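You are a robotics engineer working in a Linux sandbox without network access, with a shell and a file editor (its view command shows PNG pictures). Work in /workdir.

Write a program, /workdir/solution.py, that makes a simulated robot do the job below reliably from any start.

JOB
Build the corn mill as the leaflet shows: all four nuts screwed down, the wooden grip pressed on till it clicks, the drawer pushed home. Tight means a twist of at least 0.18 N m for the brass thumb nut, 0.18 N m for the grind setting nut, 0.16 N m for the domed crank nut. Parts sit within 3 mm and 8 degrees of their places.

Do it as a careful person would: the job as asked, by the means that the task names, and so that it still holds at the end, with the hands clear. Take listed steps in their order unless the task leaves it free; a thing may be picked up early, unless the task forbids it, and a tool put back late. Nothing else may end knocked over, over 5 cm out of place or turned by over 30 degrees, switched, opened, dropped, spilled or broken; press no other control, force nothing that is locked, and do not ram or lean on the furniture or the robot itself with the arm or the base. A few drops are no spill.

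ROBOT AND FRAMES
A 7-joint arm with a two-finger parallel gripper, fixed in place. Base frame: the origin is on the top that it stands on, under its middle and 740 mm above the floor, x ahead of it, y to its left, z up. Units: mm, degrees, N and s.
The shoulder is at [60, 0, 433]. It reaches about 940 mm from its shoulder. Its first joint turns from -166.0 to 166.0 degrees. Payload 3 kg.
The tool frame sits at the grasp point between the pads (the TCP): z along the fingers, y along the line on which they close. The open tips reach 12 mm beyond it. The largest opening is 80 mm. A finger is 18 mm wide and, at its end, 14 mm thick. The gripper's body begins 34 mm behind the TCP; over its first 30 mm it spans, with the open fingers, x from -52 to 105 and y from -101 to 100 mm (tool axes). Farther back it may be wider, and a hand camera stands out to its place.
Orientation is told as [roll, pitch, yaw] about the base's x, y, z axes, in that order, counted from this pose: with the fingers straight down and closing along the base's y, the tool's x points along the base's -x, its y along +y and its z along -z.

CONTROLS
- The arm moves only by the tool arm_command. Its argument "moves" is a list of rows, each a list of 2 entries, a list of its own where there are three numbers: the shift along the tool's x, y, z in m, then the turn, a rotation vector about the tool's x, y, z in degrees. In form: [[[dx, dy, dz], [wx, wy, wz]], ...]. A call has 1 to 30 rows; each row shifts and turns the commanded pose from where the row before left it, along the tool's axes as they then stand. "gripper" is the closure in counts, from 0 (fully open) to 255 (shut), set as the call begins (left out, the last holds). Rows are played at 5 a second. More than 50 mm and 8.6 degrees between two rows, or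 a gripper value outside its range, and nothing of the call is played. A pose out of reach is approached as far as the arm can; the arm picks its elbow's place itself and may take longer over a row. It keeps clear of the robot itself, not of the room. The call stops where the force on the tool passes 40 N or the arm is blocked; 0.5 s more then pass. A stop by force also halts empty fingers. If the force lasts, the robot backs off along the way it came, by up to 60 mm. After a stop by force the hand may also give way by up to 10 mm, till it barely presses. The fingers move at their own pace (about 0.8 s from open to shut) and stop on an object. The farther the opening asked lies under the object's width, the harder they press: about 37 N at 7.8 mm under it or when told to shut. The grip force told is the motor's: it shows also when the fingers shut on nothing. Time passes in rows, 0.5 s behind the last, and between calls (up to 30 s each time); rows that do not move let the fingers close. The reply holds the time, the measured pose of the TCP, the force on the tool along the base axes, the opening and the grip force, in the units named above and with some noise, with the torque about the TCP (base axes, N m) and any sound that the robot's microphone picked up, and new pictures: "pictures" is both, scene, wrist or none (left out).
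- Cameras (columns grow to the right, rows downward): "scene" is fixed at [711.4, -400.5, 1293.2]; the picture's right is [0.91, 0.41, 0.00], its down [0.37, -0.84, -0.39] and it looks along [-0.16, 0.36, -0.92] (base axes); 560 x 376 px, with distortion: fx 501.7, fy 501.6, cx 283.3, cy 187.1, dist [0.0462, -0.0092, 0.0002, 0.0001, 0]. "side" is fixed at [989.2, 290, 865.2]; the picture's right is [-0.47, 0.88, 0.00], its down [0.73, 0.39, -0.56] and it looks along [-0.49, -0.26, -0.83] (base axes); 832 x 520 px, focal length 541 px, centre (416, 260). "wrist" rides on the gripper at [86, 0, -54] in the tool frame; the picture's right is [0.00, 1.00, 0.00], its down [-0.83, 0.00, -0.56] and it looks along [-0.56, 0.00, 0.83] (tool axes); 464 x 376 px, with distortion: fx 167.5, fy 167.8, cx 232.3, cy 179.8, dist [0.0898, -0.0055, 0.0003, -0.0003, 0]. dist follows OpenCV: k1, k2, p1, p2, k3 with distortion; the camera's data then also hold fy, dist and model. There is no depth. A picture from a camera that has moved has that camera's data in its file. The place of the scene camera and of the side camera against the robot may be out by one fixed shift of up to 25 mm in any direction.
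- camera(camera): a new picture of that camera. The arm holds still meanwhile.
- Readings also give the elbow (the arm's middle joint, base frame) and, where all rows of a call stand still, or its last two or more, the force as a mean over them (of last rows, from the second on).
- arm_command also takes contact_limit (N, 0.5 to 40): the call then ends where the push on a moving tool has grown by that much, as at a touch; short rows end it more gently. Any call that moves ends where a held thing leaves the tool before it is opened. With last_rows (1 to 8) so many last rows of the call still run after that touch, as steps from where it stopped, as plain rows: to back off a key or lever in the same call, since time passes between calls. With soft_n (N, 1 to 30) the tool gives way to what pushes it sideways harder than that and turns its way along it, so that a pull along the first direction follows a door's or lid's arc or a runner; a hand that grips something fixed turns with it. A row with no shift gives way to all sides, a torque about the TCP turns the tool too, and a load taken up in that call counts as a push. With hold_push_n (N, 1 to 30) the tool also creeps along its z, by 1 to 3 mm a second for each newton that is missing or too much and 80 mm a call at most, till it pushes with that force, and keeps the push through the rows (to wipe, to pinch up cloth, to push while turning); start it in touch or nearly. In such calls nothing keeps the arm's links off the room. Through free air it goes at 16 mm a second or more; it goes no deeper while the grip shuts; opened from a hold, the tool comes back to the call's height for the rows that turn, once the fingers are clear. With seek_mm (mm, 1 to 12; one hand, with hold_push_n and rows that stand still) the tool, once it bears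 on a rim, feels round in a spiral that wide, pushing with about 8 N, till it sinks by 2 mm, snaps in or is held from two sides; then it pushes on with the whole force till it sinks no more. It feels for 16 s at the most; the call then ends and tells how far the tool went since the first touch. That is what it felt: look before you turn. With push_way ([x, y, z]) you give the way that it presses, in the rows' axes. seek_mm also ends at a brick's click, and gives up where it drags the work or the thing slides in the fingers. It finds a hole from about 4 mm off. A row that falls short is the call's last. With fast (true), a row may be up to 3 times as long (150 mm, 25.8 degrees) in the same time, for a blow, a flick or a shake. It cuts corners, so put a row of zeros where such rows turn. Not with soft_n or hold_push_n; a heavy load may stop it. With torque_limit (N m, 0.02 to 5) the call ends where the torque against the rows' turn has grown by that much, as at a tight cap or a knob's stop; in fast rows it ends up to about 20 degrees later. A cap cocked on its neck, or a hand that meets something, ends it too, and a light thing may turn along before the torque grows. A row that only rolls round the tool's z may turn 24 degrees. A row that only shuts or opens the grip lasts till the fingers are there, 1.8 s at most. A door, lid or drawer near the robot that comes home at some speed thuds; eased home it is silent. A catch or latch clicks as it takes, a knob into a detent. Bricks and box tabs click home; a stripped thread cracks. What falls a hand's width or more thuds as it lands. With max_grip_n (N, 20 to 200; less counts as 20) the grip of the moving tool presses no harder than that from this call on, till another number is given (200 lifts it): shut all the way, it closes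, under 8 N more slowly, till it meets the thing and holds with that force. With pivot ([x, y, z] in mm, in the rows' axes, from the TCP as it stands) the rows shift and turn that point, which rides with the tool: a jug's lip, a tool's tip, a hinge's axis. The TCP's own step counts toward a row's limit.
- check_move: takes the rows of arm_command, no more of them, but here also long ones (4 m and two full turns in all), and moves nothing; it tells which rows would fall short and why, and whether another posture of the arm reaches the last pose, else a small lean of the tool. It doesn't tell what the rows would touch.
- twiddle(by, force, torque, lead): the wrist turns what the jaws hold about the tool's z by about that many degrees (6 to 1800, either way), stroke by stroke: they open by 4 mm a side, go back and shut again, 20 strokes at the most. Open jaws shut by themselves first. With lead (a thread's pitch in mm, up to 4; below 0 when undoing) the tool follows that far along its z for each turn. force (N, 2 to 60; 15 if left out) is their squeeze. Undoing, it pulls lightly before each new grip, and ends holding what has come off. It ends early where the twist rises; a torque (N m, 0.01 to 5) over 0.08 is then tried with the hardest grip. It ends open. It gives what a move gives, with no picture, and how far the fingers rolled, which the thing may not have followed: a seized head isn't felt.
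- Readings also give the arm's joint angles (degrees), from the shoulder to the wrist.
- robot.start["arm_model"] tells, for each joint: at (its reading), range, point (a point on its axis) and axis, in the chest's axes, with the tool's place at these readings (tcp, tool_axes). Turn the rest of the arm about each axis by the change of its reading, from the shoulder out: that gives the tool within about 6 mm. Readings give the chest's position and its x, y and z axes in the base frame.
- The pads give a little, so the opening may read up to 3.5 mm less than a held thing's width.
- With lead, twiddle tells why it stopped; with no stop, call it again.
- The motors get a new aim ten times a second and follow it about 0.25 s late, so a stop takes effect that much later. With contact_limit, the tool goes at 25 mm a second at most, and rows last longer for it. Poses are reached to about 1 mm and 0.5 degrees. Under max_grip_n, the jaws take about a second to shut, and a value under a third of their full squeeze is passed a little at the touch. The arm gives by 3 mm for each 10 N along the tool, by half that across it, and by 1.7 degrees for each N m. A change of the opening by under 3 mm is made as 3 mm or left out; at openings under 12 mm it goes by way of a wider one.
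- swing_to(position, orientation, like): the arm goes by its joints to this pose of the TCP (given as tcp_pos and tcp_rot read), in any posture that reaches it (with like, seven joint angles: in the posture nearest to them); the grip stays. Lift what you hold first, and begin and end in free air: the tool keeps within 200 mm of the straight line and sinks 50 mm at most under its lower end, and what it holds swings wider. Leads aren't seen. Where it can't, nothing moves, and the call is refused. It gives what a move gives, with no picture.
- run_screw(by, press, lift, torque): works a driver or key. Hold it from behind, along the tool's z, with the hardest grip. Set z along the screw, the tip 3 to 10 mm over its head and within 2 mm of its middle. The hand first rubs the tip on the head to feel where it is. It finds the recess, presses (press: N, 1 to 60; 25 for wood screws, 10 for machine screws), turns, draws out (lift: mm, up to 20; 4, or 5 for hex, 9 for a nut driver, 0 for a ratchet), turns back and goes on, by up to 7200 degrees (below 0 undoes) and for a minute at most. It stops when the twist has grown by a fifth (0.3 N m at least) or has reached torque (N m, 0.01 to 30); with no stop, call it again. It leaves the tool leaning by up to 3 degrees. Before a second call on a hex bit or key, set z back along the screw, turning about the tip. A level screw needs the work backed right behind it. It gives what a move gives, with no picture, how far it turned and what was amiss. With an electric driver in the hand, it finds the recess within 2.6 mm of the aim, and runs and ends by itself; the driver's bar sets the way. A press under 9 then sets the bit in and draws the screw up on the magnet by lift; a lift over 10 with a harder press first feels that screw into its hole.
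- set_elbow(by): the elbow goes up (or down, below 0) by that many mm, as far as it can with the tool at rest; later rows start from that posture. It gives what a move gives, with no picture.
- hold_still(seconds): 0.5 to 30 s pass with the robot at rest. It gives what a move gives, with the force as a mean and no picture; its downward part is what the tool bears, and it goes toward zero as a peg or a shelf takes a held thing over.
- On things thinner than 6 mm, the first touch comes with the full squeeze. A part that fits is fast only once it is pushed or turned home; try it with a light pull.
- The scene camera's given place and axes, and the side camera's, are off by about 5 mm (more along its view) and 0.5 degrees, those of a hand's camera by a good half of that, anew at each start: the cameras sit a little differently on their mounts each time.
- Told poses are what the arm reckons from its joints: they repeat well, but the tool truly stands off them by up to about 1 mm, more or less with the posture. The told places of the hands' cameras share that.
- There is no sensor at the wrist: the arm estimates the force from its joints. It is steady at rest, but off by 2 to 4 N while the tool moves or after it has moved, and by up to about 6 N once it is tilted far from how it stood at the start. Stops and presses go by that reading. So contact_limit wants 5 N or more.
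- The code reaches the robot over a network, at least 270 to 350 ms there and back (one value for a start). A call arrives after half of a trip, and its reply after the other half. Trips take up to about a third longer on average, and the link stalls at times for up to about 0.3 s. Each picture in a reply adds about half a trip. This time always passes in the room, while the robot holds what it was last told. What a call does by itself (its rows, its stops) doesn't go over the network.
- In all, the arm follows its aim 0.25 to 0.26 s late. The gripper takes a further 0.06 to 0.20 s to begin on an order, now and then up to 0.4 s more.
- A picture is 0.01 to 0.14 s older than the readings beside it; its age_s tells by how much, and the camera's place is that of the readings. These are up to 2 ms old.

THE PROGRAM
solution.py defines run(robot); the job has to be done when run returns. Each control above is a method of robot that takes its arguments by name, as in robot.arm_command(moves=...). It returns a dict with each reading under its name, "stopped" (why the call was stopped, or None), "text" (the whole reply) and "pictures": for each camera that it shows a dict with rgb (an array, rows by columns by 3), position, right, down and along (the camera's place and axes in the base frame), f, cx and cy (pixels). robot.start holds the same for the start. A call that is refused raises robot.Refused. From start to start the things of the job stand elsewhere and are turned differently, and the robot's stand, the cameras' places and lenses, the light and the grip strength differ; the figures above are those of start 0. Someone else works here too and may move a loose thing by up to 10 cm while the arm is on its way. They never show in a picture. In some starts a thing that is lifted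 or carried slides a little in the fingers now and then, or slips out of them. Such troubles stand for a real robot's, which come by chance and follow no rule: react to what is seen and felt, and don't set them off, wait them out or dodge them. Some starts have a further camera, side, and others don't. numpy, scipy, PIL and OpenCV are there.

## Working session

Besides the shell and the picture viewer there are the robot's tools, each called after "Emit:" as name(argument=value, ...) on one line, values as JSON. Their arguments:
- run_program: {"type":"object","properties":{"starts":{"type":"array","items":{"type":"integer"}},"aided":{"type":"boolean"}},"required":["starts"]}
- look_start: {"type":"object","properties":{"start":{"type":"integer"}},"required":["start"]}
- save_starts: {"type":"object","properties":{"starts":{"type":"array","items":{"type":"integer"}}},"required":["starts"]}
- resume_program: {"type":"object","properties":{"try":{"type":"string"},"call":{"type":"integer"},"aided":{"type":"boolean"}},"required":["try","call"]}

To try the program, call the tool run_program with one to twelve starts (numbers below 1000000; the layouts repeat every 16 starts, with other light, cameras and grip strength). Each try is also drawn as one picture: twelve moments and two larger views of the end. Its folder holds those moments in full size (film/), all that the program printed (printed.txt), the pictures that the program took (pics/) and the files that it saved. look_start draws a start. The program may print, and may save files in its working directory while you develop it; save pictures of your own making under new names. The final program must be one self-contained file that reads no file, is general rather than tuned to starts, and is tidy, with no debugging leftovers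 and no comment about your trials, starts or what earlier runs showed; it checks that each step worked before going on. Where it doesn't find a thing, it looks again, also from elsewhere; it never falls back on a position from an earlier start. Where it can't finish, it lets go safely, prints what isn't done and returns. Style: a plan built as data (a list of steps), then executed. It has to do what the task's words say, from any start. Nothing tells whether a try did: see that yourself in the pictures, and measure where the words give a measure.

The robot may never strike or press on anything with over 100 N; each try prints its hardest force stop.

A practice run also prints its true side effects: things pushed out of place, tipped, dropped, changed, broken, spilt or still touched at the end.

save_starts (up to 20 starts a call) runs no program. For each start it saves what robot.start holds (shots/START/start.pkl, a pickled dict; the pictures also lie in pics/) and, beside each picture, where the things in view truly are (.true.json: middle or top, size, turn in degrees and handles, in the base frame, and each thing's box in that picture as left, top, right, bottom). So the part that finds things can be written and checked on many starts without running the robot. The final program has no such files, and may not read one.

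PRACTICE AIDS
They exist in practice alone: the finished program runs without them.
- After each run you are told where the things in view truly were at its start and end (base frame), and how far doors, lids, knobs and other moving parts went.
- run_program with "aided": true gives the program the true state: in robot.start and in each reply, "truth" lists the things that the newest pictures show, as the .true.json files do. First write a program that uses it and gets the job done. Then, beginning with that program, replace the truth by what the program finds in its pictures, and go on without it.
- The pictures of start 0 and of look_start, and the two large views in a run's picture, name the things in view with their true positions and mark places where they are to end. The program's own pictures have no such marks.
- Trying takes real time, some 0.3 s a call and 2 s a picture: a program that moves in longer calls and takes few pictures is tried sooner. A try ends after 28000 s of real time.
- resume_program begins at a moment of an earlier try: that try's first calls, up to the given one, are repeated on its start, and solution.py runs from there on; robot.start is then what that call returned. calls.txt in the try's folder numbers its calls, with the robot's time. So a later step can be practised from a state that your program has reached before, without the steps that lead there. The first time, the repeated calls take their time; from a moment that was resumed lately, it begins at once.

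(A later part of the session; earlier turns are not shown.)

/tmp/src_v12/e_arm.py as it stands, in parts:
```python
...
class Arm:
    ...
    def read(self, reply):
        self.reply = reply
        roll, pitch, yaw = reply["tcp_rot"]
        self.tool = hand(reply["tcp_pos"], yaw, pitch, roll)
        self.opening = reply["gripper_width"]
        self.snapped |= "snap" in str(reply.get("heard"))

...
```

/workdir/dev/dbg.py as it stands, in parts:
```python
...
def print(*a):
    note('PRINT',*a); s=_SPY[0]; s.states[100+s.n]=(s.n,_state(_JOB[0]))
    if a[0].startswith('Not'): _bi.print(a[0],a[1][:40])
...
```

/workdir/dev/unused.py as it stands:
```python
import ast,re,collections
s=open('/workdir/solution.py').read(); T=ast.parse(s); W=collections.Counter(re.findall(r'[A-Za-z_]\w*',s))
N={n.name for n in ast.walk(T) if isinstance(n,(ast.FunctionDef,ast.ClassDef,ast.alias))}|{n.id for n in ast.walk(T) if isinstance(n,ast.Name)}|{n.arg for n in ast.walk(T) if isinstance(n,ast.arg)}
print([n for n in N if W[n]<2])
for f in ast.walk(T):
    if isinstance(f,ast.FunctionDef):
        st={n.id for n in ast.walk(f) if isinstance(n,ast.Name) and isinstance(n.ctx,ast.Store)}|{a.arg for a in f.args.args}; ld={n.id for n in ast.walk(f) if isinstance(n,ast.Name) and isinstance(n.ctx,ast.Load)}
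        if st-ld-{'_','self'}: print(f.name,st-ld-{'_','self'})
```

```bash
cd /workdir && cat src/e_arm.py; cat dev/t46.py | head -60
```

```text
# ---------------------------------------------------------------- the arm

SHOULDER = np.array([60.0, 0.0])
CROSSING_HEIGHT = 295.0  # takes the hand over the leaflet
CLEAR_HEIGHT = 220.0  # from where on the empty hand passes over the mill


class Trouble(Exception):
    """Something did not go as it should."""


def hand(point, yaw, pitch=0.0, roll=0.0):
    """The tool's pose with the fingers down. At yaw 0 they close along y and the camera looks towards +x."""
    return pose(*point, yaw, pitch, roll) @ DOWN


def raised(matrix, height):
    return pose(z=height) @ matrix


def backed(tool, way):
    return tool @ pose(z=-way)


def tilt(tool):
    return lean(tool @ DOWN)


def bearing(point):
    return np.degrees(np.arctan2(point[1] - SHOULDER[1], point[0] - SHOULDER[0]))


def to_polar(tool):
    """Distance and bearing from the shoulder, height, the wrist's turn, and the tilt as a rotation vector."""
    azimuth = bearing(tool[:3, 3])
    turn = Rotation.from_matrix((pose(yaw=-azimuth) @ tool @ DOWN)[:3, :3])
    _, _, z, w = turn.as_quat()
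    spin = wrap(np.degrees(2 * np.arctan2(z, w)) - 60) + 60
    leaning = (turn * Rotation.from_euler("z", -spin, degrees=True)).as_rotvec(degrees=True)
    return np.array([np.linalg.norm(tool[:2, 3] - SHOULDER), azimuth, tool[2, 3], spin, *leaning[:2]])


def from_polar(polar):
    distance, azimuth, height, spin, tilt_x, tilt_y = polar
    return pose(*SHOULDER, 0, azimuth) @ twist([distance, 0, height, tilt_x, tilt_y, 0]) @ pose(yaw=spin) @ DOWN


def strain(tool):
    """How awkward a pose is for the arm: by its tilt, and by how far the wrist is out, turned and folded."""
    radius, _, height, spin, _, lean_in = to_polar(tool)
    distance, spin = abs(np.linalg.norm(backed(tool, 210)[:2, 3] - SHOULDER) - 480), abs(spin - 45)
    fold = 0.19 * (300 - radius) - 1.85 * lean_in - 0.2 * height + 13
    return tilt(tool) + 0.02 * distance + max(distance - 280, 0) + 0.03 * spin + max(spin - 140, 0) + 3 * max(fold, 0)


def line_path(start, end, step=30.0, turn=7.0):
    """Poses along the straight line, one for each row."""
    rotation = untwist(inverse(start) @ end)[3:]
    shift = end[:3, 3] - start[:3, 3]
    count = int(np.ceil(max(np.linalg.norm(shift) / step, np.linalg.norm(rotation) / turn, 1e-6)))
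    return [pose(*shift * share) @ start @ twist(np.r_[0, 0, 0, rotation * share])
            for share in np.arange(1, count + 1) / count]


def arc_path(start, end, step=42.0, turn=7.5):
    """Poses on a way round the robot's foot, with the wrist turning the way that its joint allows."""
    a, b = to_polar(start), to_polar(end)
    change = b - a
    length = np.linalg.norm([change[0], np.radians(change[1]) * max(a[0], b[0]), change[2]])
    angle = np.linalg.norm([change[1] + change[3], *change[4:]]) + 0.3 * abs(change[1])
    count = int(np.ceil(max(length / step, angle / turn, 1e-6)))
    return [from_polar(a + change * share) for share in np.arange(1, count + 1) / count]


def above(tool):
    """The pose over the given one from which the hand can cross the table."""
    polar = to_polar(tool)
    polar[0], polar[2] = np.clip(polar[0], 330, 700), max(polar[2], CROSSING_HEIGHT)
    return from_polar(polar)


def route(start, end):
    return line_path(start, above(start)) + arc_path(above(start), above(end)) + line_path(above(end), end)


def rows_of(start, path):
    """The rows for a path, and the pose that they end at. The robot takes shifts in whole tenths of a mm."""
    rows = []
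    for end in path:
        step = untwist(inverse(start) @ end)
        shift, turn = step[:3].round(1), step[3:].round(2)
        rows.append([(shift / 1000).tolist(), turn.tolist()])
        start = start @ twist(np.r_[shift, turn])
    return rows, start


def nearest_on(path, tool):
    fine = [between for a, b in zip(path, path[1:]) for between in line_path(a, b, 0.1)]
    return min(fine, key=lambda between: np.linalg.norm(between[:3, 3] - tool[:3, 3]))


def closure(opening):
    return int(round(255 * (1 - opening / 80)))


class Arm:
    """Keeps track of the commanded pose (aim) and the measured one (tool)."""

    def __init__(self, robot):
        self.robot, self.snapped = robot, False
        self.read(robot.start)
        self.aim = self.tool

    def read(self, reply):
        self.reply = reply
        roll, pitch, yaw = reply["tcp_rot"]
        self.tool = hand(reply["tcp_pos"], yaw, pitch, roll)
        self.opening = reply["gripper_width"]
        self.snapped |= "snap" in str(reply.get("heard"))

    def call(self, control, **arguments):
        """Runs a control that moves the arm in its own way."""
        self.read(getattr(self.robot, control)(**arguments))
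        self.aim = self.tool
        return self.reply

    def follow(self, path, **options):
        """Plays the poses as rows; tells whether the arm got through them."""
        for first in range(0, len(path), 30):
            piece = path[first:first + 30]
            start, (rows, self.aim) = self.aim, rows_of(self.aim, piece)
            self.read(self.robot.arm_command(moves=rows, **options))
            if self.reply["stopped"] or "out of reach" in self.reply["text"]:
                on_line = "on the row's line" in self.reply["text"]
                self.aim = nearest_on([start, *piece], self.tool) if on_line else self.tool
                return False
        if "hold_push_n" in options or "soft_n" in options:
            self.aim = self.tool
        return True

    def line(self, end, step=30.0, turn=7.0, rest=0, **options):
        return self.follow(line_path(self.aim, end, step, turn) + [end] * rest, **options)

    def move(self, path, tolerance=10.0, **options):
        """Follows a path through free air and comes to rest at its end."""
        if not self.follow(path + path[-1:], **options):
            if self.reply["stopped"] or np.linalg.norm(untwist(inverse(self.tool) @ path[-1])) > tolerance:
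                raise Trouble(f"the arm did not get there ({self.reply['stopped'] or 'out of reach'})")
        note("landed", (self.tool[:3, 3] - path[-1][:3, 3]).round(1), change(path[-1], self.tool)[3:])
        self.aim = self.tool

    def go(self, end, **options):
        self.move(line_path(self.aim, end), **options)

    def travel(self, end, **options):
        self.move(route(self.aim, end), **options)

    def come_down(self, end, **options):
        """Crosses to over a pose, and goes down to it slowly enough to stop at a touch."""
        self.travel(above(end), **options)
        self.move(line_path(self.aim, end, 6), contact_limit=15)

    def reaches(self, *paths):
        """Whether the arm could follow the paths, one after the other."""
        share = 30 // len(paths)
        rows, _ = rows_of(self.aim, [tool for path in paths for tool in path[::-len(path) // share][::-1]])
        try:
            return "every row is in reach" in self.robot.check_move(moves=rows)["text"]
        except self.robot.Refused:
            return False

    def come_up(self):
        """Brings the hand up clear of the work; with a joint at its end, the arm gets there bit by bit."""
        for _ in range(8):
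            self.go(above(self.aim), tolerance=FAR)
            if self.tool[2, 3] > CLEAR_HEIGHT:
                break

    def unwind(self, anyway=False):
        """Gives the arm a plain posture again where its upper arm or its forearm has come to be twisted."""
        if anyway or (np.abs(self.reply["joint angles"])[[2, 4]] > (60, 90)).any():
            azimuth = bearing(self.aim[:3, 3])
            plain = from_polar([540, azimuth, 380, 45, 0, 0])
            self.come_up()
            self.move(arc_path(self.aim, plain), tolerance=FAR)
            if self.tool[2, 3] < 170:
                raise Trouble("the arm cannot come up")
            self.call("set_elbow", by=120)
            self.call("swing_to", position=plain[:3, 3].tolist(), orientation=[0, 0, azimuth + 45],
                      like=[azimuth, 0, 0, 125, 0, 35, -45])

    def go_round_to(self, end, points):
        """Brings the empty hand over the points to a pose, or as near to it as the arm gets."""
        is_there = np.linalg.norm(self.aim[:3, 3] - end[:3, 3]) < 5
        if not is_there:
            if self.tool[2, 3] < CLEAR_HEIGHT:
                self.come_up()
            self.unwind(anyway=self.tool[2, 3] < CLEAR_HEIGHT)
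        path = arc_path(self.aim, end)
        is_open = (end[2, 3] > CLEAR_HEIGHT and tilt(self.aim) < 5
                   and not any(rise_over(hand_bodies(tool, 80), points) for tool in path))
        self.move(path if is_there or is_open else route(self.aim, end), tolerance=FAR, gripper=0)

    def jaws(self, opening):
        self.follow([self.aim], gripper=closure(opening))

    def rolling(self, angle, lead):
        """A path that waits for the jaws, then rolls about the tool's axis as a screw of that lead does."""
        shares = np.linspace(0, 1, int(np.ceil(abs(angle) / 23.5)) + 1)
        return [self.aim @ pose(z=lead * angle * share / 360, yaw=angle * share) for share in shares]
exec(open('/workdir/dev/off.py').read())
import re
def state_at(run,kindname,nth=0):
    txt=open(f'/workdir/runs/{run}/log.txt').read().split('\n'); n=0; cams=[]; hits=[]; last=None
    for l in txt:
        m=re.match(r'#(\d+) (\w+)',l)
        if m:
            n=int(m[1])
            if m[2]=='camera': cams.append(n)
        if l.startswith('make out '+kindname): last=(cams[-3:],l)
        if l.startswith('PRINT') and kindname+' lies where' in l: hits.append((n,last))
    n,(cs,l)=hits[nth]; st=states_of(run)[100+n][1]
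    b=Bench(None); b.mount=st['mount']; b.parts=[Part(KINDS[k],p,f) for k,p,f in st['parts']]; b.mill=b.parts[0]; b.boards=[Part(BOARDS[k],p) for k,p in st['boards']]; b.spots=st['spots']
    V=[v.correct(b.mount) for v in views_of(run,lambda i,t:i in cs)]
    xyz=eval(re.search(r'\[.*?\]',l)[0]); part=Part(KINDS[kindname],pose(*xyz),lost=True,stray=True,views=V); b.parts.append(part)
    s,part.place=b.make_out(part); part.lost=False
    job=Job.__new__(Job); job.bench=b
    return job,part,s
if __name__=='__main__':
  for run,k in [('425','crank'),('427','wooden grip'),('428','grind nut'),('431','thumb nut'),('432','crank'),('433','spring'),('435','ring burr'),('435','cone burr')]:
    job,part,s=state_at('028_start'+run,k); t0=time.time()
    a=job.ways_to_bare_spot(part,tip_holds(part)); c=job.ways_to_bare_spot(part,rough_holds(part))
    print(run,k,round(s,2),job.from_mill(part.middle)[:3,3].round(),round(lean(part.place)),len(a),[(round(x[0]),round(lean(x[2]))) for x in easiest_first(a)[:2]],len(c),round(time.time()-t0),len(job.bench.spots))
```

```bash
cd /workdir && cat > /tmp/seek.py <<'E'
import glob,re
for f in sorted(glob.glob('/workdir/runs/0[23]*/log.txt')):
    L=open(f).read().split('\n'); step=''
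    for i,l in enumerate(L):
        if l.startswith('== '): step=l[3:30]
        if 'seek_mm' in l and l.startswith('#'):
            prev=[x for x in L[max(0,i-5):i] if x.startswith('#')][-1]
            low=[x for x in L[max(0,i-3):i] if x.startswith('lower')]
            g=lambda s:(re.search(r' p\[.*?,([-\d.]+)\]',s)[1],re.search(r'F(\[.*?\])',s)[1])
            print(f[14:26],step[:22].ljust(22),low[-1].split(' ')[1] if low else '',g(prev),'->',g(l),re.sub(r'.*row \d+: ','',L[i+1])[:40])
E
python3 /tmp/seek.py > /tmp/seek.txt; wc -l /tmp/seek.txt; cut -c14-36 /tmp/seek.txt | sort | uniq -c; grep -E 'cone|spring|ring burr' /tmp/seek.txt | tr -d "'" | cut -c1-150 | head -50
```

```text
168 /tmp/seek.txt
     11 11 set the grind nut o 
     27 13 put the crank on th 
      8 14 set the domed nut o 
      8 17 set the grip on the 
     19 3 put the spring on th 
     34 4 put the ring burr in 
     10 5 put the cone burr on 
     19 7 set the first thumb  
     32 9 set the second thumb 
020_start101 4 put the ring burr in [-0.3,0.2,88.6] (113.6, [0.5,-0.8,-0.5]) -> (108.1, [0.8,1.3,-0.5])      > the tool went since the first tou
020_start103 3 put the spring on th [-0.5,0.1,166.4] (180.6, [0.0,0.8,0.2]) -> (158.4, [0.0,2.4,-0.8])      > the tool went since the first tou
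020_start103 4 put the ring burr in [-0.1,-0.4,89.6] (115.1, [-0.4,3.1,-0.3]) -> (107.1, [-0.2,2.8,0.8])      > the tool went since the first tou
020_start103 5 put the cone burr on [1.2,0.5,117.1] (168.5, [-1.9,0.4,-2.9]) -> (158.4, [-1.0,1.1,-0.7])      > the tool went since the first tou
020_start105 4 put the ring burr in [-0.6,-0.8,89.7] (113.7, [-3.7,-1.7,-3.4]) -> (108.4, [1.4,-7.9,-5.5])      > the tool went since the first tou
020_start106 3 put the spring on th [-0.4,-0.0,154.0] (165.5, [0.5,-1.2,-1.3]) -> (158.3, [0.2,0.7,0.3])      > the tool went since the first tou
020_start106 4 put the ring burr in [-0.5,0.4,90.8] (115.8, [0.3,-1.4,-0.3]) -> (107.3, [1.7,-1.2,-0.7])      > the tool went since the first tou
020_start107 4 put the ring burr in [0.2,-0.1,90.4] (114.8, [-1.4,-1.8,-0.9]) -> (107.5, [-1.8,-2.9,-1.4])      > the tool went since the first tou
020_start110 4 put the ring burr in [-0.1,0.1,89.0] (113.6, [2.0,0.2,-1.1]) -> (107.1, [4.9,-1.6,3.4])      > the tool went since the first tou
020_start111 4 put the ring burr in [-0.1,0.5,89.3] (114.4, [0.4,2.0,1.2]) -> (106.9, [0.4,1.3,2.2])      > the tool went since the first tou
020_start98/ 4 put the ring burr in [-0.4,-0.5,90.3] (115.8, [3.7,1.5,-2.1]) -> (107.0, [0.6,-0.3,0.1])      > the tool went since the first tou
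020_start99/ 4 put the ring burr in [0.2,0.3,88.1] (115.8, [1.2,0.8,-1.4]) -> (107.0, [1.9,1.1,-0.5])      > the tool went since the first tou
022_start106 3 put the spring on th [-0.4,-0.2,165.1] (181.6, [-1.3,-0.6,-1.4]) -> (158.3, [-0.8,-0.2,0.2])      > the tool went since the first tou
022_start106 4 put the ring burr in [-0.0,-0.4,93.7] (125.5, [2.0,-2.2,-1.3]) -> (114.6, [0.9,-1.9,0.6])      > the tool went since the first tou
022_start110 4 put the ring burr in [-0.1,0.3,90.5] (114.3, [0.5,0.7,0.5]) -> (107.5, [-0.1,1.3,0.0])      > the tool went since the first tou
022_start200 4 put the ring burr in [-1.2,-0.2,90.9] (115.4, [-1.2,-0.7,-0.8]) -> (107.2, [-0.1,-1.6,1.9])      > the tool went since the first tou
022_start202 4 put the ring burr in [-0.1,-0.8,89.8] (114.2, [-0.2,1.3,-3.4]) -> (107.5, [-0.4,-0.4,-1.1])      > the tool went since the first tou
022_start203 3 put the spring on th [-0.4,-0.3,165.4] (181.4, [-0.9,2.9,1.0]) -> (158.0, [0.5,3.4,0.5])      > the tool went since the first tou
022_start204 3 put the spring on th [-0.6,-0.3,168.1] (181.2, [-1.5,2.7,-0.1]) -> (157.7, [-0.9,2.5,1.4])      > the tool went since the first tou
022_start205 3 put the spring on th [-0.9,0.4,164.9] (181.0, [1.6,-0.7,-0.3]) -> (157.9, [1.2,0.0,1.0])      > the tool went since the first tou
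022_start205 4 put the ring burr in [-0.3,-1.4,88.6] (113.3, [1.9,2.0,-2.6]) -> (106.9, [1.0,-1.0,0.5])      > the tool went since the first tou
022_start210 3 put the spring on th [0.4,-0.1,172.8] (190.2, [-3.3,0.7,0.2]) -> (158.5, [-0.6,-1.0,2.4])      > the tool went since the first tou
022_start211 3 put the spring on th [-0.9,-0.4,178.1] (191.6, [-0.4,0.0,0.9]) -> (158.5, [1.2,-1.7,2.1])      > the tool went since the first tou
022_start97/ 3 put the spring on th [-0.3,-0.2,165.2] (181.6, [1.8,1.0,-0.5]) -> (158.3, [1.3,2.0,2.2])      > the tool went since the first tou
022_start97/ 4 put the ring burr in [-0.9,0.1,89.3] (115.2, [2.0,2.9,-1.3]) -> (107.1, [1.1,1.5,1.6])      > the tool went since the first tou
023_start110 3 put the spring on th [0.1,0.3,169.6] (189.3, [-1.1,0.1,-0.5]) -> (158.3, [-0.4,1.8,0.4])      > the tool went since the first tou
023_start110 4 put the ring burr in [0.1,0.2,93.1] (114.6, [0.1,0.4,-3.2]) -> (107.1, [0.5,-0.2,1.4])      > the tool went since the first tou
023_start300 4 put the ring burr in [-0.9,1.1,91.0] (116.7, [1.0,0.1,1.7]) -> (107.1, [0.8,-1.7,2.4])      > the tool went since the first tou
023_start303 4 put the ring burr in [-1.2,0.7,89.7] (115.2, [-0.4,3.8,-1.8]) -> (107.3, [-0.4,3.1,1.0])      > the tool went since the first tou
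023_start304 4 put the ring burr in [-1.8,0.6,88.0] (110.0, [4.0,1.1,-0.6]) -> (108.5, [10.6,-2.4,3.8])      > the tool went since the first tou
023_start305 4 put the ring burr in [-0.8,-0.5,90.4] (115.1, [-1.3,1.9,-3.8]) -> (107.1, [-0.8,1.4,-0.6])      > the tool went since the first tou
023_start307 4 put the ring burr in [-0.1,-0.4,89.6] (114.9, [-1.0,2.0,0.3]) -> (107.3, [-0.1,-0.1,0.0])      > the tool went since the first tou
023_start309 4 put the ring burr in [0.2,-0.3,89.9] (113.3, [-2.0,-3.1,1.2]) -> (107.4, [-1.5,0.0,0.7])      > the tool went since the first tou
023_start311 3 put the spring on th [-0.3,0.3,167.5] (181.1, [0.1,-0.6,2.7]) -> (159.0, [1.3,-0.6,2.9])      > the tool went since the first tou
023_start313 4 put the ring burr in [-0.3,0.3,90.8] (113.5, [-1.5,0.0,-0.5]) -> (107.6, [-1.0,-0.4,1.2])      > the tool went since the first tou
027_start414 4 put the ring burr in [-0.7,-0.4,89.9] (115.0, [0.3,-1.2,-1.3]) -> (107.3, [0.3,-1.8,2.4])      > the tool went since the first tou
027_start415 4 put the ring burr in [-0.8,0.6,90.4] (115.1, [-1.7,0.6,-2.0]) -> (107.5, [-1.5,0.2,0.0])      > the tool went since the first tou
027_start417 3 put the spring on th [-0.7,-0.4,176.3] (191.2, [-1.4,-0.2,4.2]) -> (158.2, [-1.0,1.0,3.1])      > the tool went since the first tou
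027_start417 4 put the ring burr in [-1.2,0.1,90.4] (114.9, [-2.0,0.2,-0.2]) -> (107.1, [-1.7,0.9,1.2])      > the tool went since the first tou
027_start417 5 put the cone burr on [0.5,0.7,117.1] (169.4, [-0.4,-0.2,2.6]) -> (158.3, [0.0,-1.0,3.5])      > the tool went since the first tou
027_start418 4 put the ring burr in [0.1,1.3,89.6] (115.9, [-1.0,-1.0,-1.4]) -> (107.3, [-1.7,-0.5,-1.6])      > the tool went since the first tou
027_start418 5 put the cone burr on [0.2,0.4,128.4] (181.0, [-2.5,0.4,-1.1]) -> (158.5, [-1.0,-0.5,0.0])      > the tool went since the first tou
027_start419 4 put the ring burr in [-0.4,-0.2,88.6] (114.6, [-0.1,0.5,-0.2]) -> (106.9, [0.8,-1.3,0.2])      > the tool went since the first tou
027_start421 5 put the cone burr on [-0.1,0.5,115.1] (167.0, [-1.0,0.2,0.6]) -> (157.5, [-0.7,-0.3,1.2])      > the tool went since the first tou
027_start422 4 put the ring burr in [-0.7,0.1,89.7] (114.0, [-3.2,1.5,-2.1]) -> (107.4, [4.1,-9.6,5.0])      > the tool went since the first tou
028_start424 3 put the spring on th [0.1,0.1,167.7] (180.4, [-1.4,-0.7,1.4]) -> (158.4, [-0.4,0.6,1.3])      > the tool went since the first tou
028_start426 3 put the spring on th [0.0,0.2,192.0] (205.4, [0.7,-0.9,1.0]) -> (158.4, [0.8,-0.2,1.7])      > the tool went since the first tou
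028_start426 4 put the ring burr in [-0.1,-0.6,89.9] (114.2, [0.5,0.8,0.5]) -> (108.1, [3.7,1.4,-1.4])      > the tool went since the first tou
028_start426 5 put the cone burr on [-0.3,0.4,113.3] (166.4, [-0.3,-0.4,-1.1]) -> (158.5, [-0.1,-0.7,0.5])      > the tool went since the first tou
028_start428 4 put the ring burr in [0.6,0.0,90.7] (116.5, [-1.6,-2.8,-1.7]) -> (107.4, [-2.3,0.3,1.2])      > the tool went since the first tou
```

```bash
cd /workdir && python3 dev/mk.py final && awk 'length>120' solution.py; python3 dev/unused.py; wc solution.py; python3 -c "import ast;ast.parse(open('solution.py').read())"; grep -nE 'note\(|probe\(|begin\(|versus|show\(' solution.py
```

```text
2101 lines
['numpy', 'next', 'ValueError', 'enumerate', 'getattr', 'Exception', 'dict']
survey {'step'}
  2101  12599 104864 solution.py
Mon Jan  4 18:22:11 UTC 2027
```

Emit:
run_program(starts=[512,513,514,515,516,517,518,519,520,521,522,523])

```text
start 512: the program ran to its end; ended at 1262 s after 515 calls; force stops 0; side effects: none; picture: runs/031_start512/film.png
truly, at the start (base frame, mm): corn mill body middle [528.0, -86.0, 96.0], turned -165.0 degrees; meal drawer middle [835.0, 38.0, 31.0], turned -177.0 degrees; burr spring middle [332.0, -8.0, 16.0], turned -176.0 degrees; ring burr middle [709.0, 55.0, 20.0], turned -177.0 degrees; cone burr middle [341.0, -122.0, 35.0], turned -176.0 degrees; mill hopper middle [787.0, -96.0, 35.0], turned -177.0 degrees; mill crank middle [254.0, 51.0, 32.0], turned -176.0 degrees; brass thumb nut middle [262.0, -13.0, 16.0], turned -176.0 degrees; brass thumb nut middle [193.0, -19.0, 16.0], turned -176.0 degrees; grind setting nut middle [271.0, -118.0, 16.0], turned -176.0 degrees; domed crank nut middle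 [713.0, -15.0, 19.0], turned -177.0 degrees; wooden crank grip middle [201.0, -123.0, 27.0], turned -176.0 degrees; corn mill leaflet middle [580.0, -315.0, 133.0], turned 180.0 degrees; mill crank board middle [265.0, -48.0, 9.0], turned -176.0 degrees; mill hopper board middle [784.0, -26.0, 7.0], turned -177.0 degrees
truly, at the end (base frame, mm): corn mill body middle [528.0, -83.0, 96.0], turned -164.0 degrees; meal drawer middle [524.0, -67.0, 35.0], turned -164.0 degrees; burr spring middle [529.0, -87.0, 88.0], turned -156.0 degrees; ring burr middle [529.0, -88.0, 92.0], turned 136.0 degrees; cone burr middle [530.0, -88.0, 123.0], turned -161.0 degrees; mill hopper middle [530.0, -87.0, 125.0], turned -164.0 degrees; mill crank middle [543.0, -137.0, 182.0], turned -75.0 degrees; brass thumb nut middle [449.0, -110.0, 117.0], turned -177.0 degrees; brass thumb nut middle [609.0, -65.0, 117.0], turned 126.0 degrees; grind setting nut middle [529.0, -88.0, 157.0], turned -146.0 degrees; domed crank nut middle [529.0, -88.0, 189.0], turned 128.0 degrees; wooden crank grip middle [557.0, -188.0, 197.0], turned 78.0 degrees; corn mill leaflet middle [580.0, -315.0, 133.0], turned 180.0 degrees

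start 513: the program ran to its end; ended at 1218 s after 495 calls; force stops 0; side effects: none; picture: runs/031_start513/film.png
truly, at the start (base frame, mm): corn mill body middle [603.0, -89.0, 96.0], turned -169.0 degrees; meal drawer middle [919.0, 18.0, 31.0], turned -180.0 degrees; burr spring middle [415.0, 3.0, 16.0], turned -179.0 degrees; ring burr middle [794.0, 40.0, 20.0], turned -180.0 degrees; cone burr middle [418.0, -111.0, 35.0], turned -179.0 degrees; mill hopper middle [864.0, -114.0, 35.0], turned -180.0 degrees; mill crank middle [340.0, 67.0, 32.0], turned -179.0 degrees; brass thumb nut middle [345.0, 2.0, 16.0], turned -179.0 degrees; brass thumb nut middle [275.0, 0.0, 16.0], turned -179.0 degrees; grind setting nut middle [348.0, -103.0, 16.0], turned -179.0 degrees; domed crank nut middle [794.0, -30.0, 19.0], turned -180.0 degrees; wooden crank grip middle [278.0, -105.0, 27.0], turned -179.0 degrees; mill crank board middle [346.0, -33.0, 9.0], turned -179.0 degrees
truly, at the end (base frame, mm): corn mill body middle [603.0, -88.0, 96.0], turned -169.0 degrees; meal drawer middle [601.0, -71.0, 35.0], turned -169.0 degrees; burr spring middle [603.0, -93.0, 88.0], turned -160.0 degrees; ring burr middle [603.0, -93.0, 92.0], turned -169.0 degrees; cone burr middle [603.0, -93.0, 123.0], turned -177.0 degrees; mill hopper middle [605.0, -93.0, 125.0], turned -169.0 degrees; mill crank middle [613.0, -143.0, 182.0], turned -80.0 degrees; brass thumb nut middle [522.0, -108.0, 117.0], turned -179.0 degrees; brass thumb nut middle [685.0, -77.0, 117.0], turned -149.0 degrees; grind setting nut middle [604.0, -92.0, 157.0], turned 167.0 degrees; domed crank nut middle [604.0, -92.0, 189.0], turned 128.0 degrees; wooden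 crank grip middle [622.0, -195.0, 197.0], turned -139.0 degrees; corn mill leaflet middle [567.0, -315.0, 133.0], turned -178.0 degrees

start 514: the program ran to its end; ended at 1282 s after 533 calls; force stops 0; side effects: none; picture: runs/031_start514/film.png
truly, at the start (base frame, mm): corn mill body middle [223.0, -488.0, 96.0], turned 138.0 degrees; meal drawer middle [539.0, -621.0, 31.0], turned 141.0 degrees; burr spring middle [191.0, -274.0, 16.0], turned 133.0 degrees; ring burr middle [457.0, -524.0, 20.0], turned 141.0 degrees; cone burr middle [107.0, -352.0, 35.0], turned 133.0 degrees; mill hopper middle [413.0, -689.0, 35.0], turned 141.0 degrees; mill crank middle [188.0, -175.0, 32.0], turned 133.0 degrees; brass thumb nut middle [143.0, -222.0, 16.0], turned 133.0 degrees; brass thumb nut middle [95.0, -171.0, 16.0], turned 133.0 degrees; grind setting nut middle [66.0, -294.0, 16.0], turned 133.0 degrees; domed crank nut middle [412.0, -579.0, 19.0], turned 141.0 degrees; wooden crank grip middle [19.0, -243.0, 27.0], turned 133.0 degrees; mill crank board middle [118.0, -246.0, 9.0], turned 133.0 degrees
truly, at the end (base frame, mm): corn mill body middle [225.0, -487.0, 96.0], turned 140.0 degrees; meal drawer middle [235.0, -475.0, 35.0], turned 140.0 degrees; burr spring middle [222.0, -490.0, 88.0], turned 116.0 degrees; ring burr middle [222.0, -491.0, 92.0], turned 140.0 degrees; cone burr middle [221.0, -491.0, 123.0], turned 122.0 degrees; mill hopper middle [223.0, -492.0, 125.0], turned 140.0 degrees; mill crank middle [189.0, -530.0, 182.0], turned -130.0 degrees; brass thumb nut middle [159.0, -437.0, 117.0], turned 106.0 degrees; brass thumb nut middle [285.0, -545.0, 117.0], turned -132.0 degrees; grind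 setting nut middle [222.0, -491.0, 157.0], turned 106.0 degrees; domed crank nut middle [222.0, -491.0, 189.0], turned 58.0 degrees; wooden crank grip middle [154.0, -571.0, 197.0], turned 152.0 degrees; corn mill leaflet middle [88.0, -655.0, 133.0], turned 133.0 degrees

start 515: the program ran to its end; ended at 1234 s after 506 calls; force stops 0; side effects: none; picture: runs/031_start515/film.png
truly, at the start (base frame, mm): corn mill body middle [211.0, -475.0, 96.0], turned 132.0 degrees; meal drawer middle [547.0, -658.0, 31.0], turned 119.0 degrees; burr spring middle [196.0, -267.0, 16.0], turned 134.0 degrees; ring burr middle [507.0, -537.0, 20.0], turned 119.0 degrees; cone burr middle [113.0, -347.0, 35.0], turned 134.0 degrees; mill hopper middle [405.0, -674.0, 35.0], turned 119.0 degrees; mill crank middle [193.0, -169.0, 32.0], turned 134.0 degrees; brass thumb nut middle [148.0, -217.0, 16.0], turned 134.0 degrees; brass thumb nut middle [100.0, -166.0, 16.0], turned 134.0 degrees; grind setting nut middle [72.0, -289.0, 16.0], turned 134.0 degrees; domed crank nut middle [446.0, -571.0, 19.0], turned 119.0 degrees; wooden crank grip middle [23.0, -238.0, 27.0], turned 134.0 degrees; mill crank board middle [122.0, -241.0, 9.0], turned 134.0 degrees
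truly, at the end (base frame, mm): corn mill body middle [211.0, -475.0, 96.0], turned 132.0 degrees; meal drawer middle [223.0, -464.0, 35.0], turned 132.0 degrees; burr spring middle [208.0, -479.0, 88.0], turned 142.0 degrees; ring burr middle [207.0, -478.0, 92.0], turned 72.0 degrees; cone burr middle [207.0, -478.0, 123.0], turned 146.0 degrees; mill hopper middle [208.0, -479.0, 125.0], turned 132.0 degrees; mill crank middle [170.0, -513.0, 182.0], turned -138.0 degrees; brass thumb nut middle [151.0, -417.0, 117.0], turned 96.0 degrees; brass thumb nut middle [263.0, -540.0, 117.0], turned -141.0 degrees; grind setting nut middle [207.0, -479.0, 157.0], turned 159.0 degrees; domed crank nut middle [207.0, -479.0, 189.0], turned 61.0 degrees; wooden crank grip middle [130.0, -549.0, 197.0], turned 175.0 degrees; corn mill leaflet middle [103.0, -660.0, 133.0], turned 135.0 degrees

start 516: the program ran to its end; ended at 1328 s after 537 calls; force stops 0; side effects: none; picture: runs/031_start516/film.png
truly, at the start (base frame, mm): corn mill body middle [575.0, -123.0, 96.0], turned -175.0 degrees; meal drawer middle [895.0, -41.0, 31.0], turned 177.0 degrees; burr spring middle [389.0, -36.0, 16.0], turned 178.0 degrees; ring burr middle [772.0, -10.0, 20.0], turned 177.0 degrees; cone burr middle [386.0, -150.0, 35.0], turned 178.0 degrees; mill hopper middle [833.0, -169.0, 35.0], turned 177.0 degrees; mill crank middle [318.0, 32.0, 32.0], turned 178.0 degrees; brass thumb nut middle [319.0, -33.0, 16.0], turned 178.0 degrees; brass thumb nut middle [249.0, -31.0, 16.0], turned 178.0 degrees; grind setting nut middle [316.0, -138.0, 16.0], turned 178.0 degrees; domed crank nut middle [768.0, -80.0, 19.0], turned 177.0 degrees; wooden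 crank grip middle [246.0, -136.0, 27.0], turned 178.0 degrees; corn mill leaflet middle [615.0, -380.0, 133.0], turned -179.0 degrees; mill crank board middle [318.0, -68.0, 9.0], turned 178.0 degrees
truly, at the end (base frame, mm): corn mill body middle [576.0, -120.0, 96.0], turned -174.0 degrees; meal drawer middle [576.0, -104.0, 35.0], turned -174.0 degrees; burr spring middle [576.0, -125.0, 88.0], turned -142.0 degrees; ring burr middle [577.0, -126.0, 92.0], turned 126.0 degrees; cone burr middle [576.0, -125.0, 123.0], turned -179.0 degrees; mill hopper middle [578.0, -125.0, 125.0], turned -173.0 degrees; mill crank middle [582.0, -176.0, 182.0], turned -84.0 degrees; brass thumb nut middle [494.0, -134.0, 117.0], turned 165.0 degrees; brass thumb nut middle [659.0, -116.0, 117.0], turned 19.0 degrees; grind setting nut middle [577.0, -125.0, 157.0], turned -163.0 degrees; domed crank nut middle [577.0, -125.0, 189.0], turned 23.0 degrees; wooden crank grip middle [588.0, -230.0, 197.0], turned -147.0 degrees; corn mill leaflet middle [615.0, -380.0, 133.0], turned -179.0 degrees
put the ring burr in its socket: the ring burr is no longer where it was

start 517: the program ran to its end; ended at 1233 s after 507 calls; force stops 0; side effects: none; picture: runs/031_start517/film.png
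truly, at the start (base frame, mm): corn mill body middle [574.0, -125.0, 96.0], turned -177.0 degrees; meal drawer middle [907.0, 13.0, 31.0], turned -177.0 degrees; burr spring middle [412.0, -17.0, 16.0], turned 180.0 degrees; ring burr middle [781.0, 30.0, 20.0], turned -177.0 degrees; cone burr middle [412.0, -132.0, 35.0], turned 180.0 degrees; mill hopper middle [859.0, -121.0, 35.0], turned -177.0 degrees; mill crank middle [339.0, 49.0, 32.0], turned 180.0 degrees; brass thumb nut middle [342.0, -16.0, 16.0], turned 180.0 degrees; brass thumb nut middle [272.0, -16.0, 16.0], turned 180.0 degrees; grind setting nut middle [342.0, -121.0, 16.0], turned 180.0 degrees; domed crank nut middle [785.0, -40.0, 19.0], turned -177.0 degrees; wooden crank grip middle [272.0, -121.0, 27.0], turned 180.0 degrees; corn mill leaflet middle [549.0, -349.0, 133.0], turned 180.0 degrees; mill crank board middle [342.0, -51.0, 9.0], turned 180.0 degrees
truly, at the end (base frame, mm): corn mill body middle [574.0, -125.0, 96.0], turned -177.0 degrees; meal drawer middle [573.0, -109.0, 35.0], turned -177.0 degrees; burr spring middle [574.0, -130.0, 88.0], turned -147.0 degrees; ring burr middle [574.0, -130.0, 92.0], turned 123.0 degrees; cone burr middle [574.0, -130.0, 123.0], turned 179.0 degrees; mill hopper middle [575.0, -129.0, 125.0], turned -177.0 degrees; mill crank middle [577.0, -181.0, 182.0], turned -87.0 degrees; brass thumb nut middle [491.0, -134.0, 117.0], turned 162.0 degrees; brass thumb nut middle [657.0, -126.0, 117.0], turned -165.0 degrees; grind setting nut middle [574.0, -130.0, 157.0], turned 166.0 degrees; domed crank nut middle [574.0, -130.0, 189.0], turned 146.0 degrees; wooden crank grip middle [580.0, -234.0, 197.0], turned -147.0 degrees; corn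 mill leaflet middle [549.0, -349.0, 133.0], turned 180.0 degrees

start 518: the program ran to its end; ended at 1323 s after 536 calls; force stops 0; side effects: none; picture: runs/031_start518/film.png
truly, at the start (base frame, mm): corn mill body middle [583.0, -113.0, 96.0], turned -174.0 degrees; meal drawer middle [896.0, 13.0, 31.0], turned -180.0 degrees; burr spring middle [397.0, -17.0, 16.0], turned -180.0 degrees; ring burr middle [771.0, 36.0, 20.0], turned -180.0 degrees; cone burr middle [397.0, -132.0, 35.0], turned -180.0 degrees; mill hopper middle [842.0, -119.0, 35.0], turned -180.0 degrees; mill crank middle [323.0, 48.0, 32.0], turned -180.0 degrees; brass thumb nut middle [327.0, -17.0, 16.0], turned -180.0 degrees; brass thumb nut middle [257.0, -18.0, 16.0], turned -180.0 degrees; grind setting nut middle [327.0, -122.0, 16.0], turned -180.0 degrees; domed crank nut middle [772.0, -34.0, 19.0], turned -180.0 degrees; wooden crank grip middle [257.0, -123.0, 27.0], turned -180.0 degrees; corn mill leaflet middle [544.0, -363.0, 133.0], turned -176.0 degrees; mill crank board middle [327.0, -52.0, 9.0], turned -180.0 degrees
truly, at the end (base frame, mm): corn mill body middle [583.0, -112.0, 96.0], turned -175.0 degrees; meal drawer middle [582.0, -96.0, 35.0], turned -175.0 degrees; burr spring middle [583.0, -118.0, 88.0], turned -169.0 degrees; ring burr middle [583.0, -117.0, 92.0], turned 125.0 degrees; cone burr middle [583.0, -118.0, 123.0], turned -175.0 degrees; mill hopper middle [584.0, -117.0, 125.0], turned -174.0 degrees; mill crank middle [589.0, -168.0, 182.0], turned -85.0 degrees; brass thumb nut middle [501.0, -125.0, 117.0], turned 170.0 degrees; brass thumb nut middle [666.0, -109.0, 117.0], turned 17.0 degrees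; grind setting nut middle [583.0, -117.0, 157.0], turned 162.0 degrees; domed crank nut middle [583.0, -117.0, 189.0], turned 122.0 degrees; wooden crank grip middle [594.0, -221.0, 197.0], turned -145.0 degrees; corn mill leaflet middle [544.0, -363.0, 133.0], turned -176.0 degrees
slide the drawer in: the drawer is no longer where it was

start 519: the program ran to its end; ended at 1218 s after 500 calls; force stops 0; side effects: none; picture: runs/031_start519/film.png
truly, at the start (base frame, mm): corn mill body middle [589.0, -146.0, 96.0], turned -178.0 degrees; meal drawer middle [918.0, -19.0, 31.0], turned 176.0 degrees; burr spring middle [412.0, -26.0, 16.0], turned 179.0 degrees; ring burr middle [795.0, 13.0, 20.0], turned 176.0 degrees; cone burr middle [410.0, -140.0, 35.0], turned 179.0 degrees; mill hopper middle [854.0, -146.0, 35.0], turned 176.0 degrees; mill crank middle [340.0, 41.0, 32.0], turned 179.0 degrees; brass thumb nut middle [342.0, -24.0, 16.0], turned 179.0 degrees; brass thumb nut middle [272.0, -22.0, 16.0], turned 179.0 degrees; grind setting nut middle [340.0, -129.0, 16.0], turned 179.0 degrees; domed crank nut middle [790.0, -57.0, 19.0], turned 176.0 degrees; wooden crank grip middle [270.0, -127.0, 27.0], turned 179.0 degrees; mill crank board middle [342.0, -59.0, 9.0], turned 179.0 degrees
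truly, at the end (base frame, mm): corn mill body middle [588.0, -145.0, 96.0], turned -178.0 degrees; meal drawer middle [588.0, -128.0, 35.0], turned -178.0 degrees; burr spring middle [589.0, -150.0, 88.0], turned -179.0 degrees; ring burr middle [588.0, -150.0, 92.0], turned 122.0 degrees; cone burr middle [588.0, -150.0, 123.0], turned 177.0 degrees; mill hopper middle [589.0, -150.0, 125.0], turned -178.0 degrees; mill crank middle [590.0, -201.0, 182.0], turned -89.0 degrees; brass thumb nut middle [506.0, -153.0, 117.0], turned 166.0 degrees; brass thumb nut middle [671.0, -146.0, 117.0], turned -166.0 degrees; grind setting nut middle [589.0, -150.0, 157.0], turned 160.0 degrees; domed crank nut middle [589.0, -150.0, 189.0], turned 130.0 degrees; wooden crank grip middle [592.0, -254.0, 197.0], turned -150.0 degrees; corn mill leaflet middle [631.0, -376.0, 133.0], turned -178.0 degrees

start 520: the program ran to its end; ended at 1190 s after 485 calls; force stops 0; side effects: none; picture: runs/031_start520/film.png
truly, at the start (base frame, mm): corn mill body middle [579.0, -91.0, 96.0], turned -179.0 degrees; meal drawer middle [885.0, 31.0, 31.0], turned -176.0 degrees; burr spring middle [397.0, -7.0, 16.0], turned -176.0 degrees; ring burr middle [759.0, 46.0, 20.0], turned -176.0 degrees; cone burr middle [404.0, -122.0, 35.0], turned -176.0 degrees; mill hopper middle [839.0, -104.0, 35.0], turned -176.0 degrees; mill crank middle [319.0, 53.0, 32.0], turned -176.0 degrees; brass thumb nut middle [327.0, -12.0, 16.0], turned -176.0 degrees; brass thumb nut middle [257.0, -16.0, 16.0], turned -176.0 degrees; grind setting nut middle [333.0, -116.0, 16.0], turned -176.0 degrees; domed crank nut middle [764.0, -24.0, 19.0], turned -176.0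 degrees; wooden crank grip middle [264.0, -121.0, 27.0], turned -176.0 degrees
truly, at the end (base frame, mm): corn mill body middle [579.0, -91.0, 96.0], turned -179.0 degrees; meal drawer middle [579.0, -75.0, 35.0], turned -179.0 degrees; burr spring middle [579.0, -96.0, 88.0], turned -170.0 degrees; ring burr middle [579.0, -96.0, 92.0], turned -179.0 degrees; cone burr middle [578.0, -95.0, 123.0], turned -175.0 degrees; mill hopper middle [580.0, -95.0, 125.0], turned -178.0 degrees; mill crank middle [580.0, -147.0, 182.0], turned -89.0 degrees; brass thumb nut middle [496.0, -98.0, 117.0], turned 173.0 degrees; brass thumb nut middle [662.0, -94.0, 117.0], turned 18.0 degrees; grind setting nut middle [579.0, -96.0, 157.0], turned 168.0 degrees; domed crank nut middle [579.0, -96.0, 189.0], turned 120.0 degrees; wooden crank grip middle [582.0, -201.0, 197.0], turned -145.0 degrees; corn mill leaflet middle [562.0, -343.0, 133.0], turned -178.0 degrees

start 521: the program ran to its end; ended at 1215 s after 502 calls; force stops 0; side effects: none; picture: runs/031_start521/film.png
truly, at the start (base frame, mm): corn mill body middle [582.0, -116.0, 96.0], turned -171.0 degrees; meal drawer middle [910.0, -29.0, 31.0], turned 176.0 degrees; burr spring middle [411.0, -22.0, 16.0], turned 179.0 degrees; ring burr middle [787.0, 3.0, 20.0], turned 176.0 degrees; cone burr middle [410.0, -137.0, 35.0], turned 179.0 degrees; mill hopper middle [846.0, -157.0, 35.0], turned 176.0 degrees; mill crank middle [339.0, 44.0, 32.0], turned 179.0 degrees; brass thumb nut middle [341.0, -21.0, 16.0], turned 179.0 degrees; brass thumb nut middle [271.0, -20.0, 16.0], turned 179.0 degrees; grind setting nut middle [340.0, -126.0, 16.0], turned 179.0 degrees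; domed crank nut middle [782.0, -67.0, 19.0], turned 176.0 degrees; wooden crank grip middle [270.0, -125.0, 27.0], turned 179.0 degrees; mill crank board middle [341.0, -56.0, 9.0], turned 179.0 degrees
truly, at the end (base frame, mm): corn mill body middle [582.0, -116.0, 96.0], turned -171.0 degrees; meal drawer middle [579.0, -99.0, 35.0], turned -171.0 degrees; burr spring middle [582.0, -121.0, 88.0], turned -142.0 degrees; ring burr middle [583.0, -121.0, 92.0], turned -171.0 degrees; cone burr middle [583.0, -120.0, 123.0], turned -177.0 degrees; mill hopper middle [583.0, -121.0, 125.0], turned -171.0 degrees; mill crank middle [590.0, -171.0, 182.0], turned -82.0 degrees; brass thumb nut middle [500.0, -133.0, 117.0], turned 172.0 degrees; brass thumb nut middle [664.0, -108.0, 117.0], turned -159.0 degrees; grind setting nut middle [582.0, -121.0, 157.0], turned 165.0 degrees; domed crank nut middle [582.0, -120.0, 189.0], turned 115.0 degrees; wooden crank grip middle [598.0, -224.0, 197.0], turned -142.0 degrees; corn mill leaflet middle [556.0, -363.0, 133.0], turned 174.0 degrees

start 522: the program ran to its end; ended at 1223 s after 492 calls; force stops 0; side effects: none; picture: runs/031_start522/film.png
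truly, at the start (base frame, mm): corn mill body middle [266.0, -452.0, 96.0], turned 119.0 degrees; meal drawer middle [581.0, -606.0, 31.0], turned 132.0 degrees; burr spring middle [201.0, -259.0, 16.0], turned 135.0 degrees; ring burr middle [514.0, -497.0, 20.0], turned 132.0 degrees; cone burr middle [120.0, -341.0, 35.0], turned 135.0 degrees; mill hopper middle [446.0, -652.0, 35.0], turned 132.0 degrees; mill crank middle [195.0, -161.0, 32.0], turned 135.0 degrees; brass thumb nut middle [152.0, -210.0, 16.0], turned 135.0 degrees; brass thumb nut middle [102.0, -160.0, 16.0], turned 135.0 degrees; grind setting nut middle [77.0, -284.0, 16.0], turned 135.0 degrees; domed crank nut middle [462.0, -544.0, 19.0], turned 132.0 degrees; wooden crank grip middle [28.0, -235.0, 27.0], turned 135.0 degrees; mill crank board middle [127.0, -235.0, 9.0], turned 135.0 degrees
truly, at the end (base frame, mm): corn mill body middle [265.0, -452.0, 96.0], turned 119.0 degrees; meal drawer middle [280.0, -445.0, 35.0], turned 119.0 degrees; burr spring middle [261.0, -455.0, 88.0], turned 127.0 degrees; ring burr middle [261.0, -455.0, 92.0], turned 120.0 degrees; cone burr middle [260.0, -454.0, 123.0], turned 134.0 degrees; mill hopper middle [260.0, -454.0, 125.0], turned 120.0 degrees; mill crank middle [216.0, -480.0, 182.0], turned -151.0 degrees; brass thumb nut middle [220.0, -382.0, 117.0], turned 118.0 degrees; brass thumb nut middle [301.0, -527.0, 117.0], turned -151.0 degrees; grind setting nut middle [261.0, -455.0, 157.0], turned 169.0 degrees; domed crank nut middle [261.0, -455.0, 189.0], turned 63.0 degrees; wooden crank grip middle [169.0, -506.0, 197.0], turned 162.0 degrees; corn mill leaflet middle [130.0, -685.0, 133.0], turned 137.0 degrees

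start 523: the program ran to its end; ended at 1327 s after 533 calls; force stops 0; side effects: none; picture: runs/031_start523/film.png
truly, at the start (base frame, mm): corn mill body middle [596.0, -126.0, 96.0], turned 177.0 degrees; meal drawer middle [902.0, -5.0, 31.0], turned -180.0 degrees; burr spring middle [402.0, -34.0, 16.0], turned -180.0 degrees; ring burr middle [777.0, 18.0, 20.0], turned -180.0 degrees; cone burr middle [402.0, -149.0, 35.0], turned -180.0 degrees; mill hopper middle [847.0, -137.0, 35.0], turned -180.0 degrees; mill crank middle [328.0, 31.0, 32.0], turned -180.0 degrees; brass thumb nut middle [332.0, -34.0, 16.0], turned -180.0 degrees; brass thumb nut middle [262.0, -35.0, 16.0], turned -180.0 degrees; grind setting nut middle [332.0, -139.0, 16.0], turned -180.0 degrees; domed crank nut middle [777.0, -52.0, 19.0], turned -180.0 degrees; wooden crank grip middle [262.0, -140.0, 27.0], turned -180.0 degrees; corn mill leaflet middle [633.0, -378.0, 133.0], turned -172.0 degrees; mill crank board middle [332.0, -69.0, 9.0], turned -180.0 degrees
truly, at the end (base frame, mm): corn mill body middle [596.0, -126.0, 96.0], turned 177.0 degrees; meal drawer middle [598.0, -109.0, 35.0], turned 177.0 degrees; burr spring middle [595.0, -130.0, 88.0], turned -174.0 degrees; ring burr middle [595.0, -131.0, 92.0], turned 117.0 degrees; cone burr middle [595.0, -130.0, 123.0], turned 170.0 degrees; mill hopper middle [596.0, -131.0, 125.0], turned 176.0 degrees; mill crank middle [592.0, -182.0, 182.0], turned -94.0 degrees; brass thumb nut middle [513.0, -126.0, 117.0], turned 168.0 degrees; brass thumb nut middle [678.0, -135.0, 117.0], turned -163.0 degrees; grind setting nut middle [595.0, -131.0, 157.0], turned 159.0 degrees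; domed crank nut middle [595.0, -131.0, 189.0], turned 106.0 degrees; wooden crank grip middle [589.0, -235.0, 197.0], turned -148.0 degrees; corn mill leaflet middle [633.0, -378.0, 133.0], turned -172.0 degrees
put the hopper on its studs: the hopper slipped out
set the first thumb nut on its stud: the thumb nut is no longer where it was
```

```bash
cd /workdir && cp solution.py /tmp/solution_v12_final.py && cp solution.py dev/solution_v12_final.py.txt && md5sum solution.py && ls runs/031_start523 && cat runs/031_start5*/printed.txt | head -20
```

```text
a6ec2a97c23609a1493719dfa51724fd  solution.py
calls.txt
film
film.png
pics
printed.txt
solution.py
put the ring burr in its socket: the ring burr is no longer where it was
slide the drawer in: the drawer is no longer where it was
put the hopper on its studs: the hopper slipped out
set the first thumb nut on its stud: the thumb nut is no longer where it was
```

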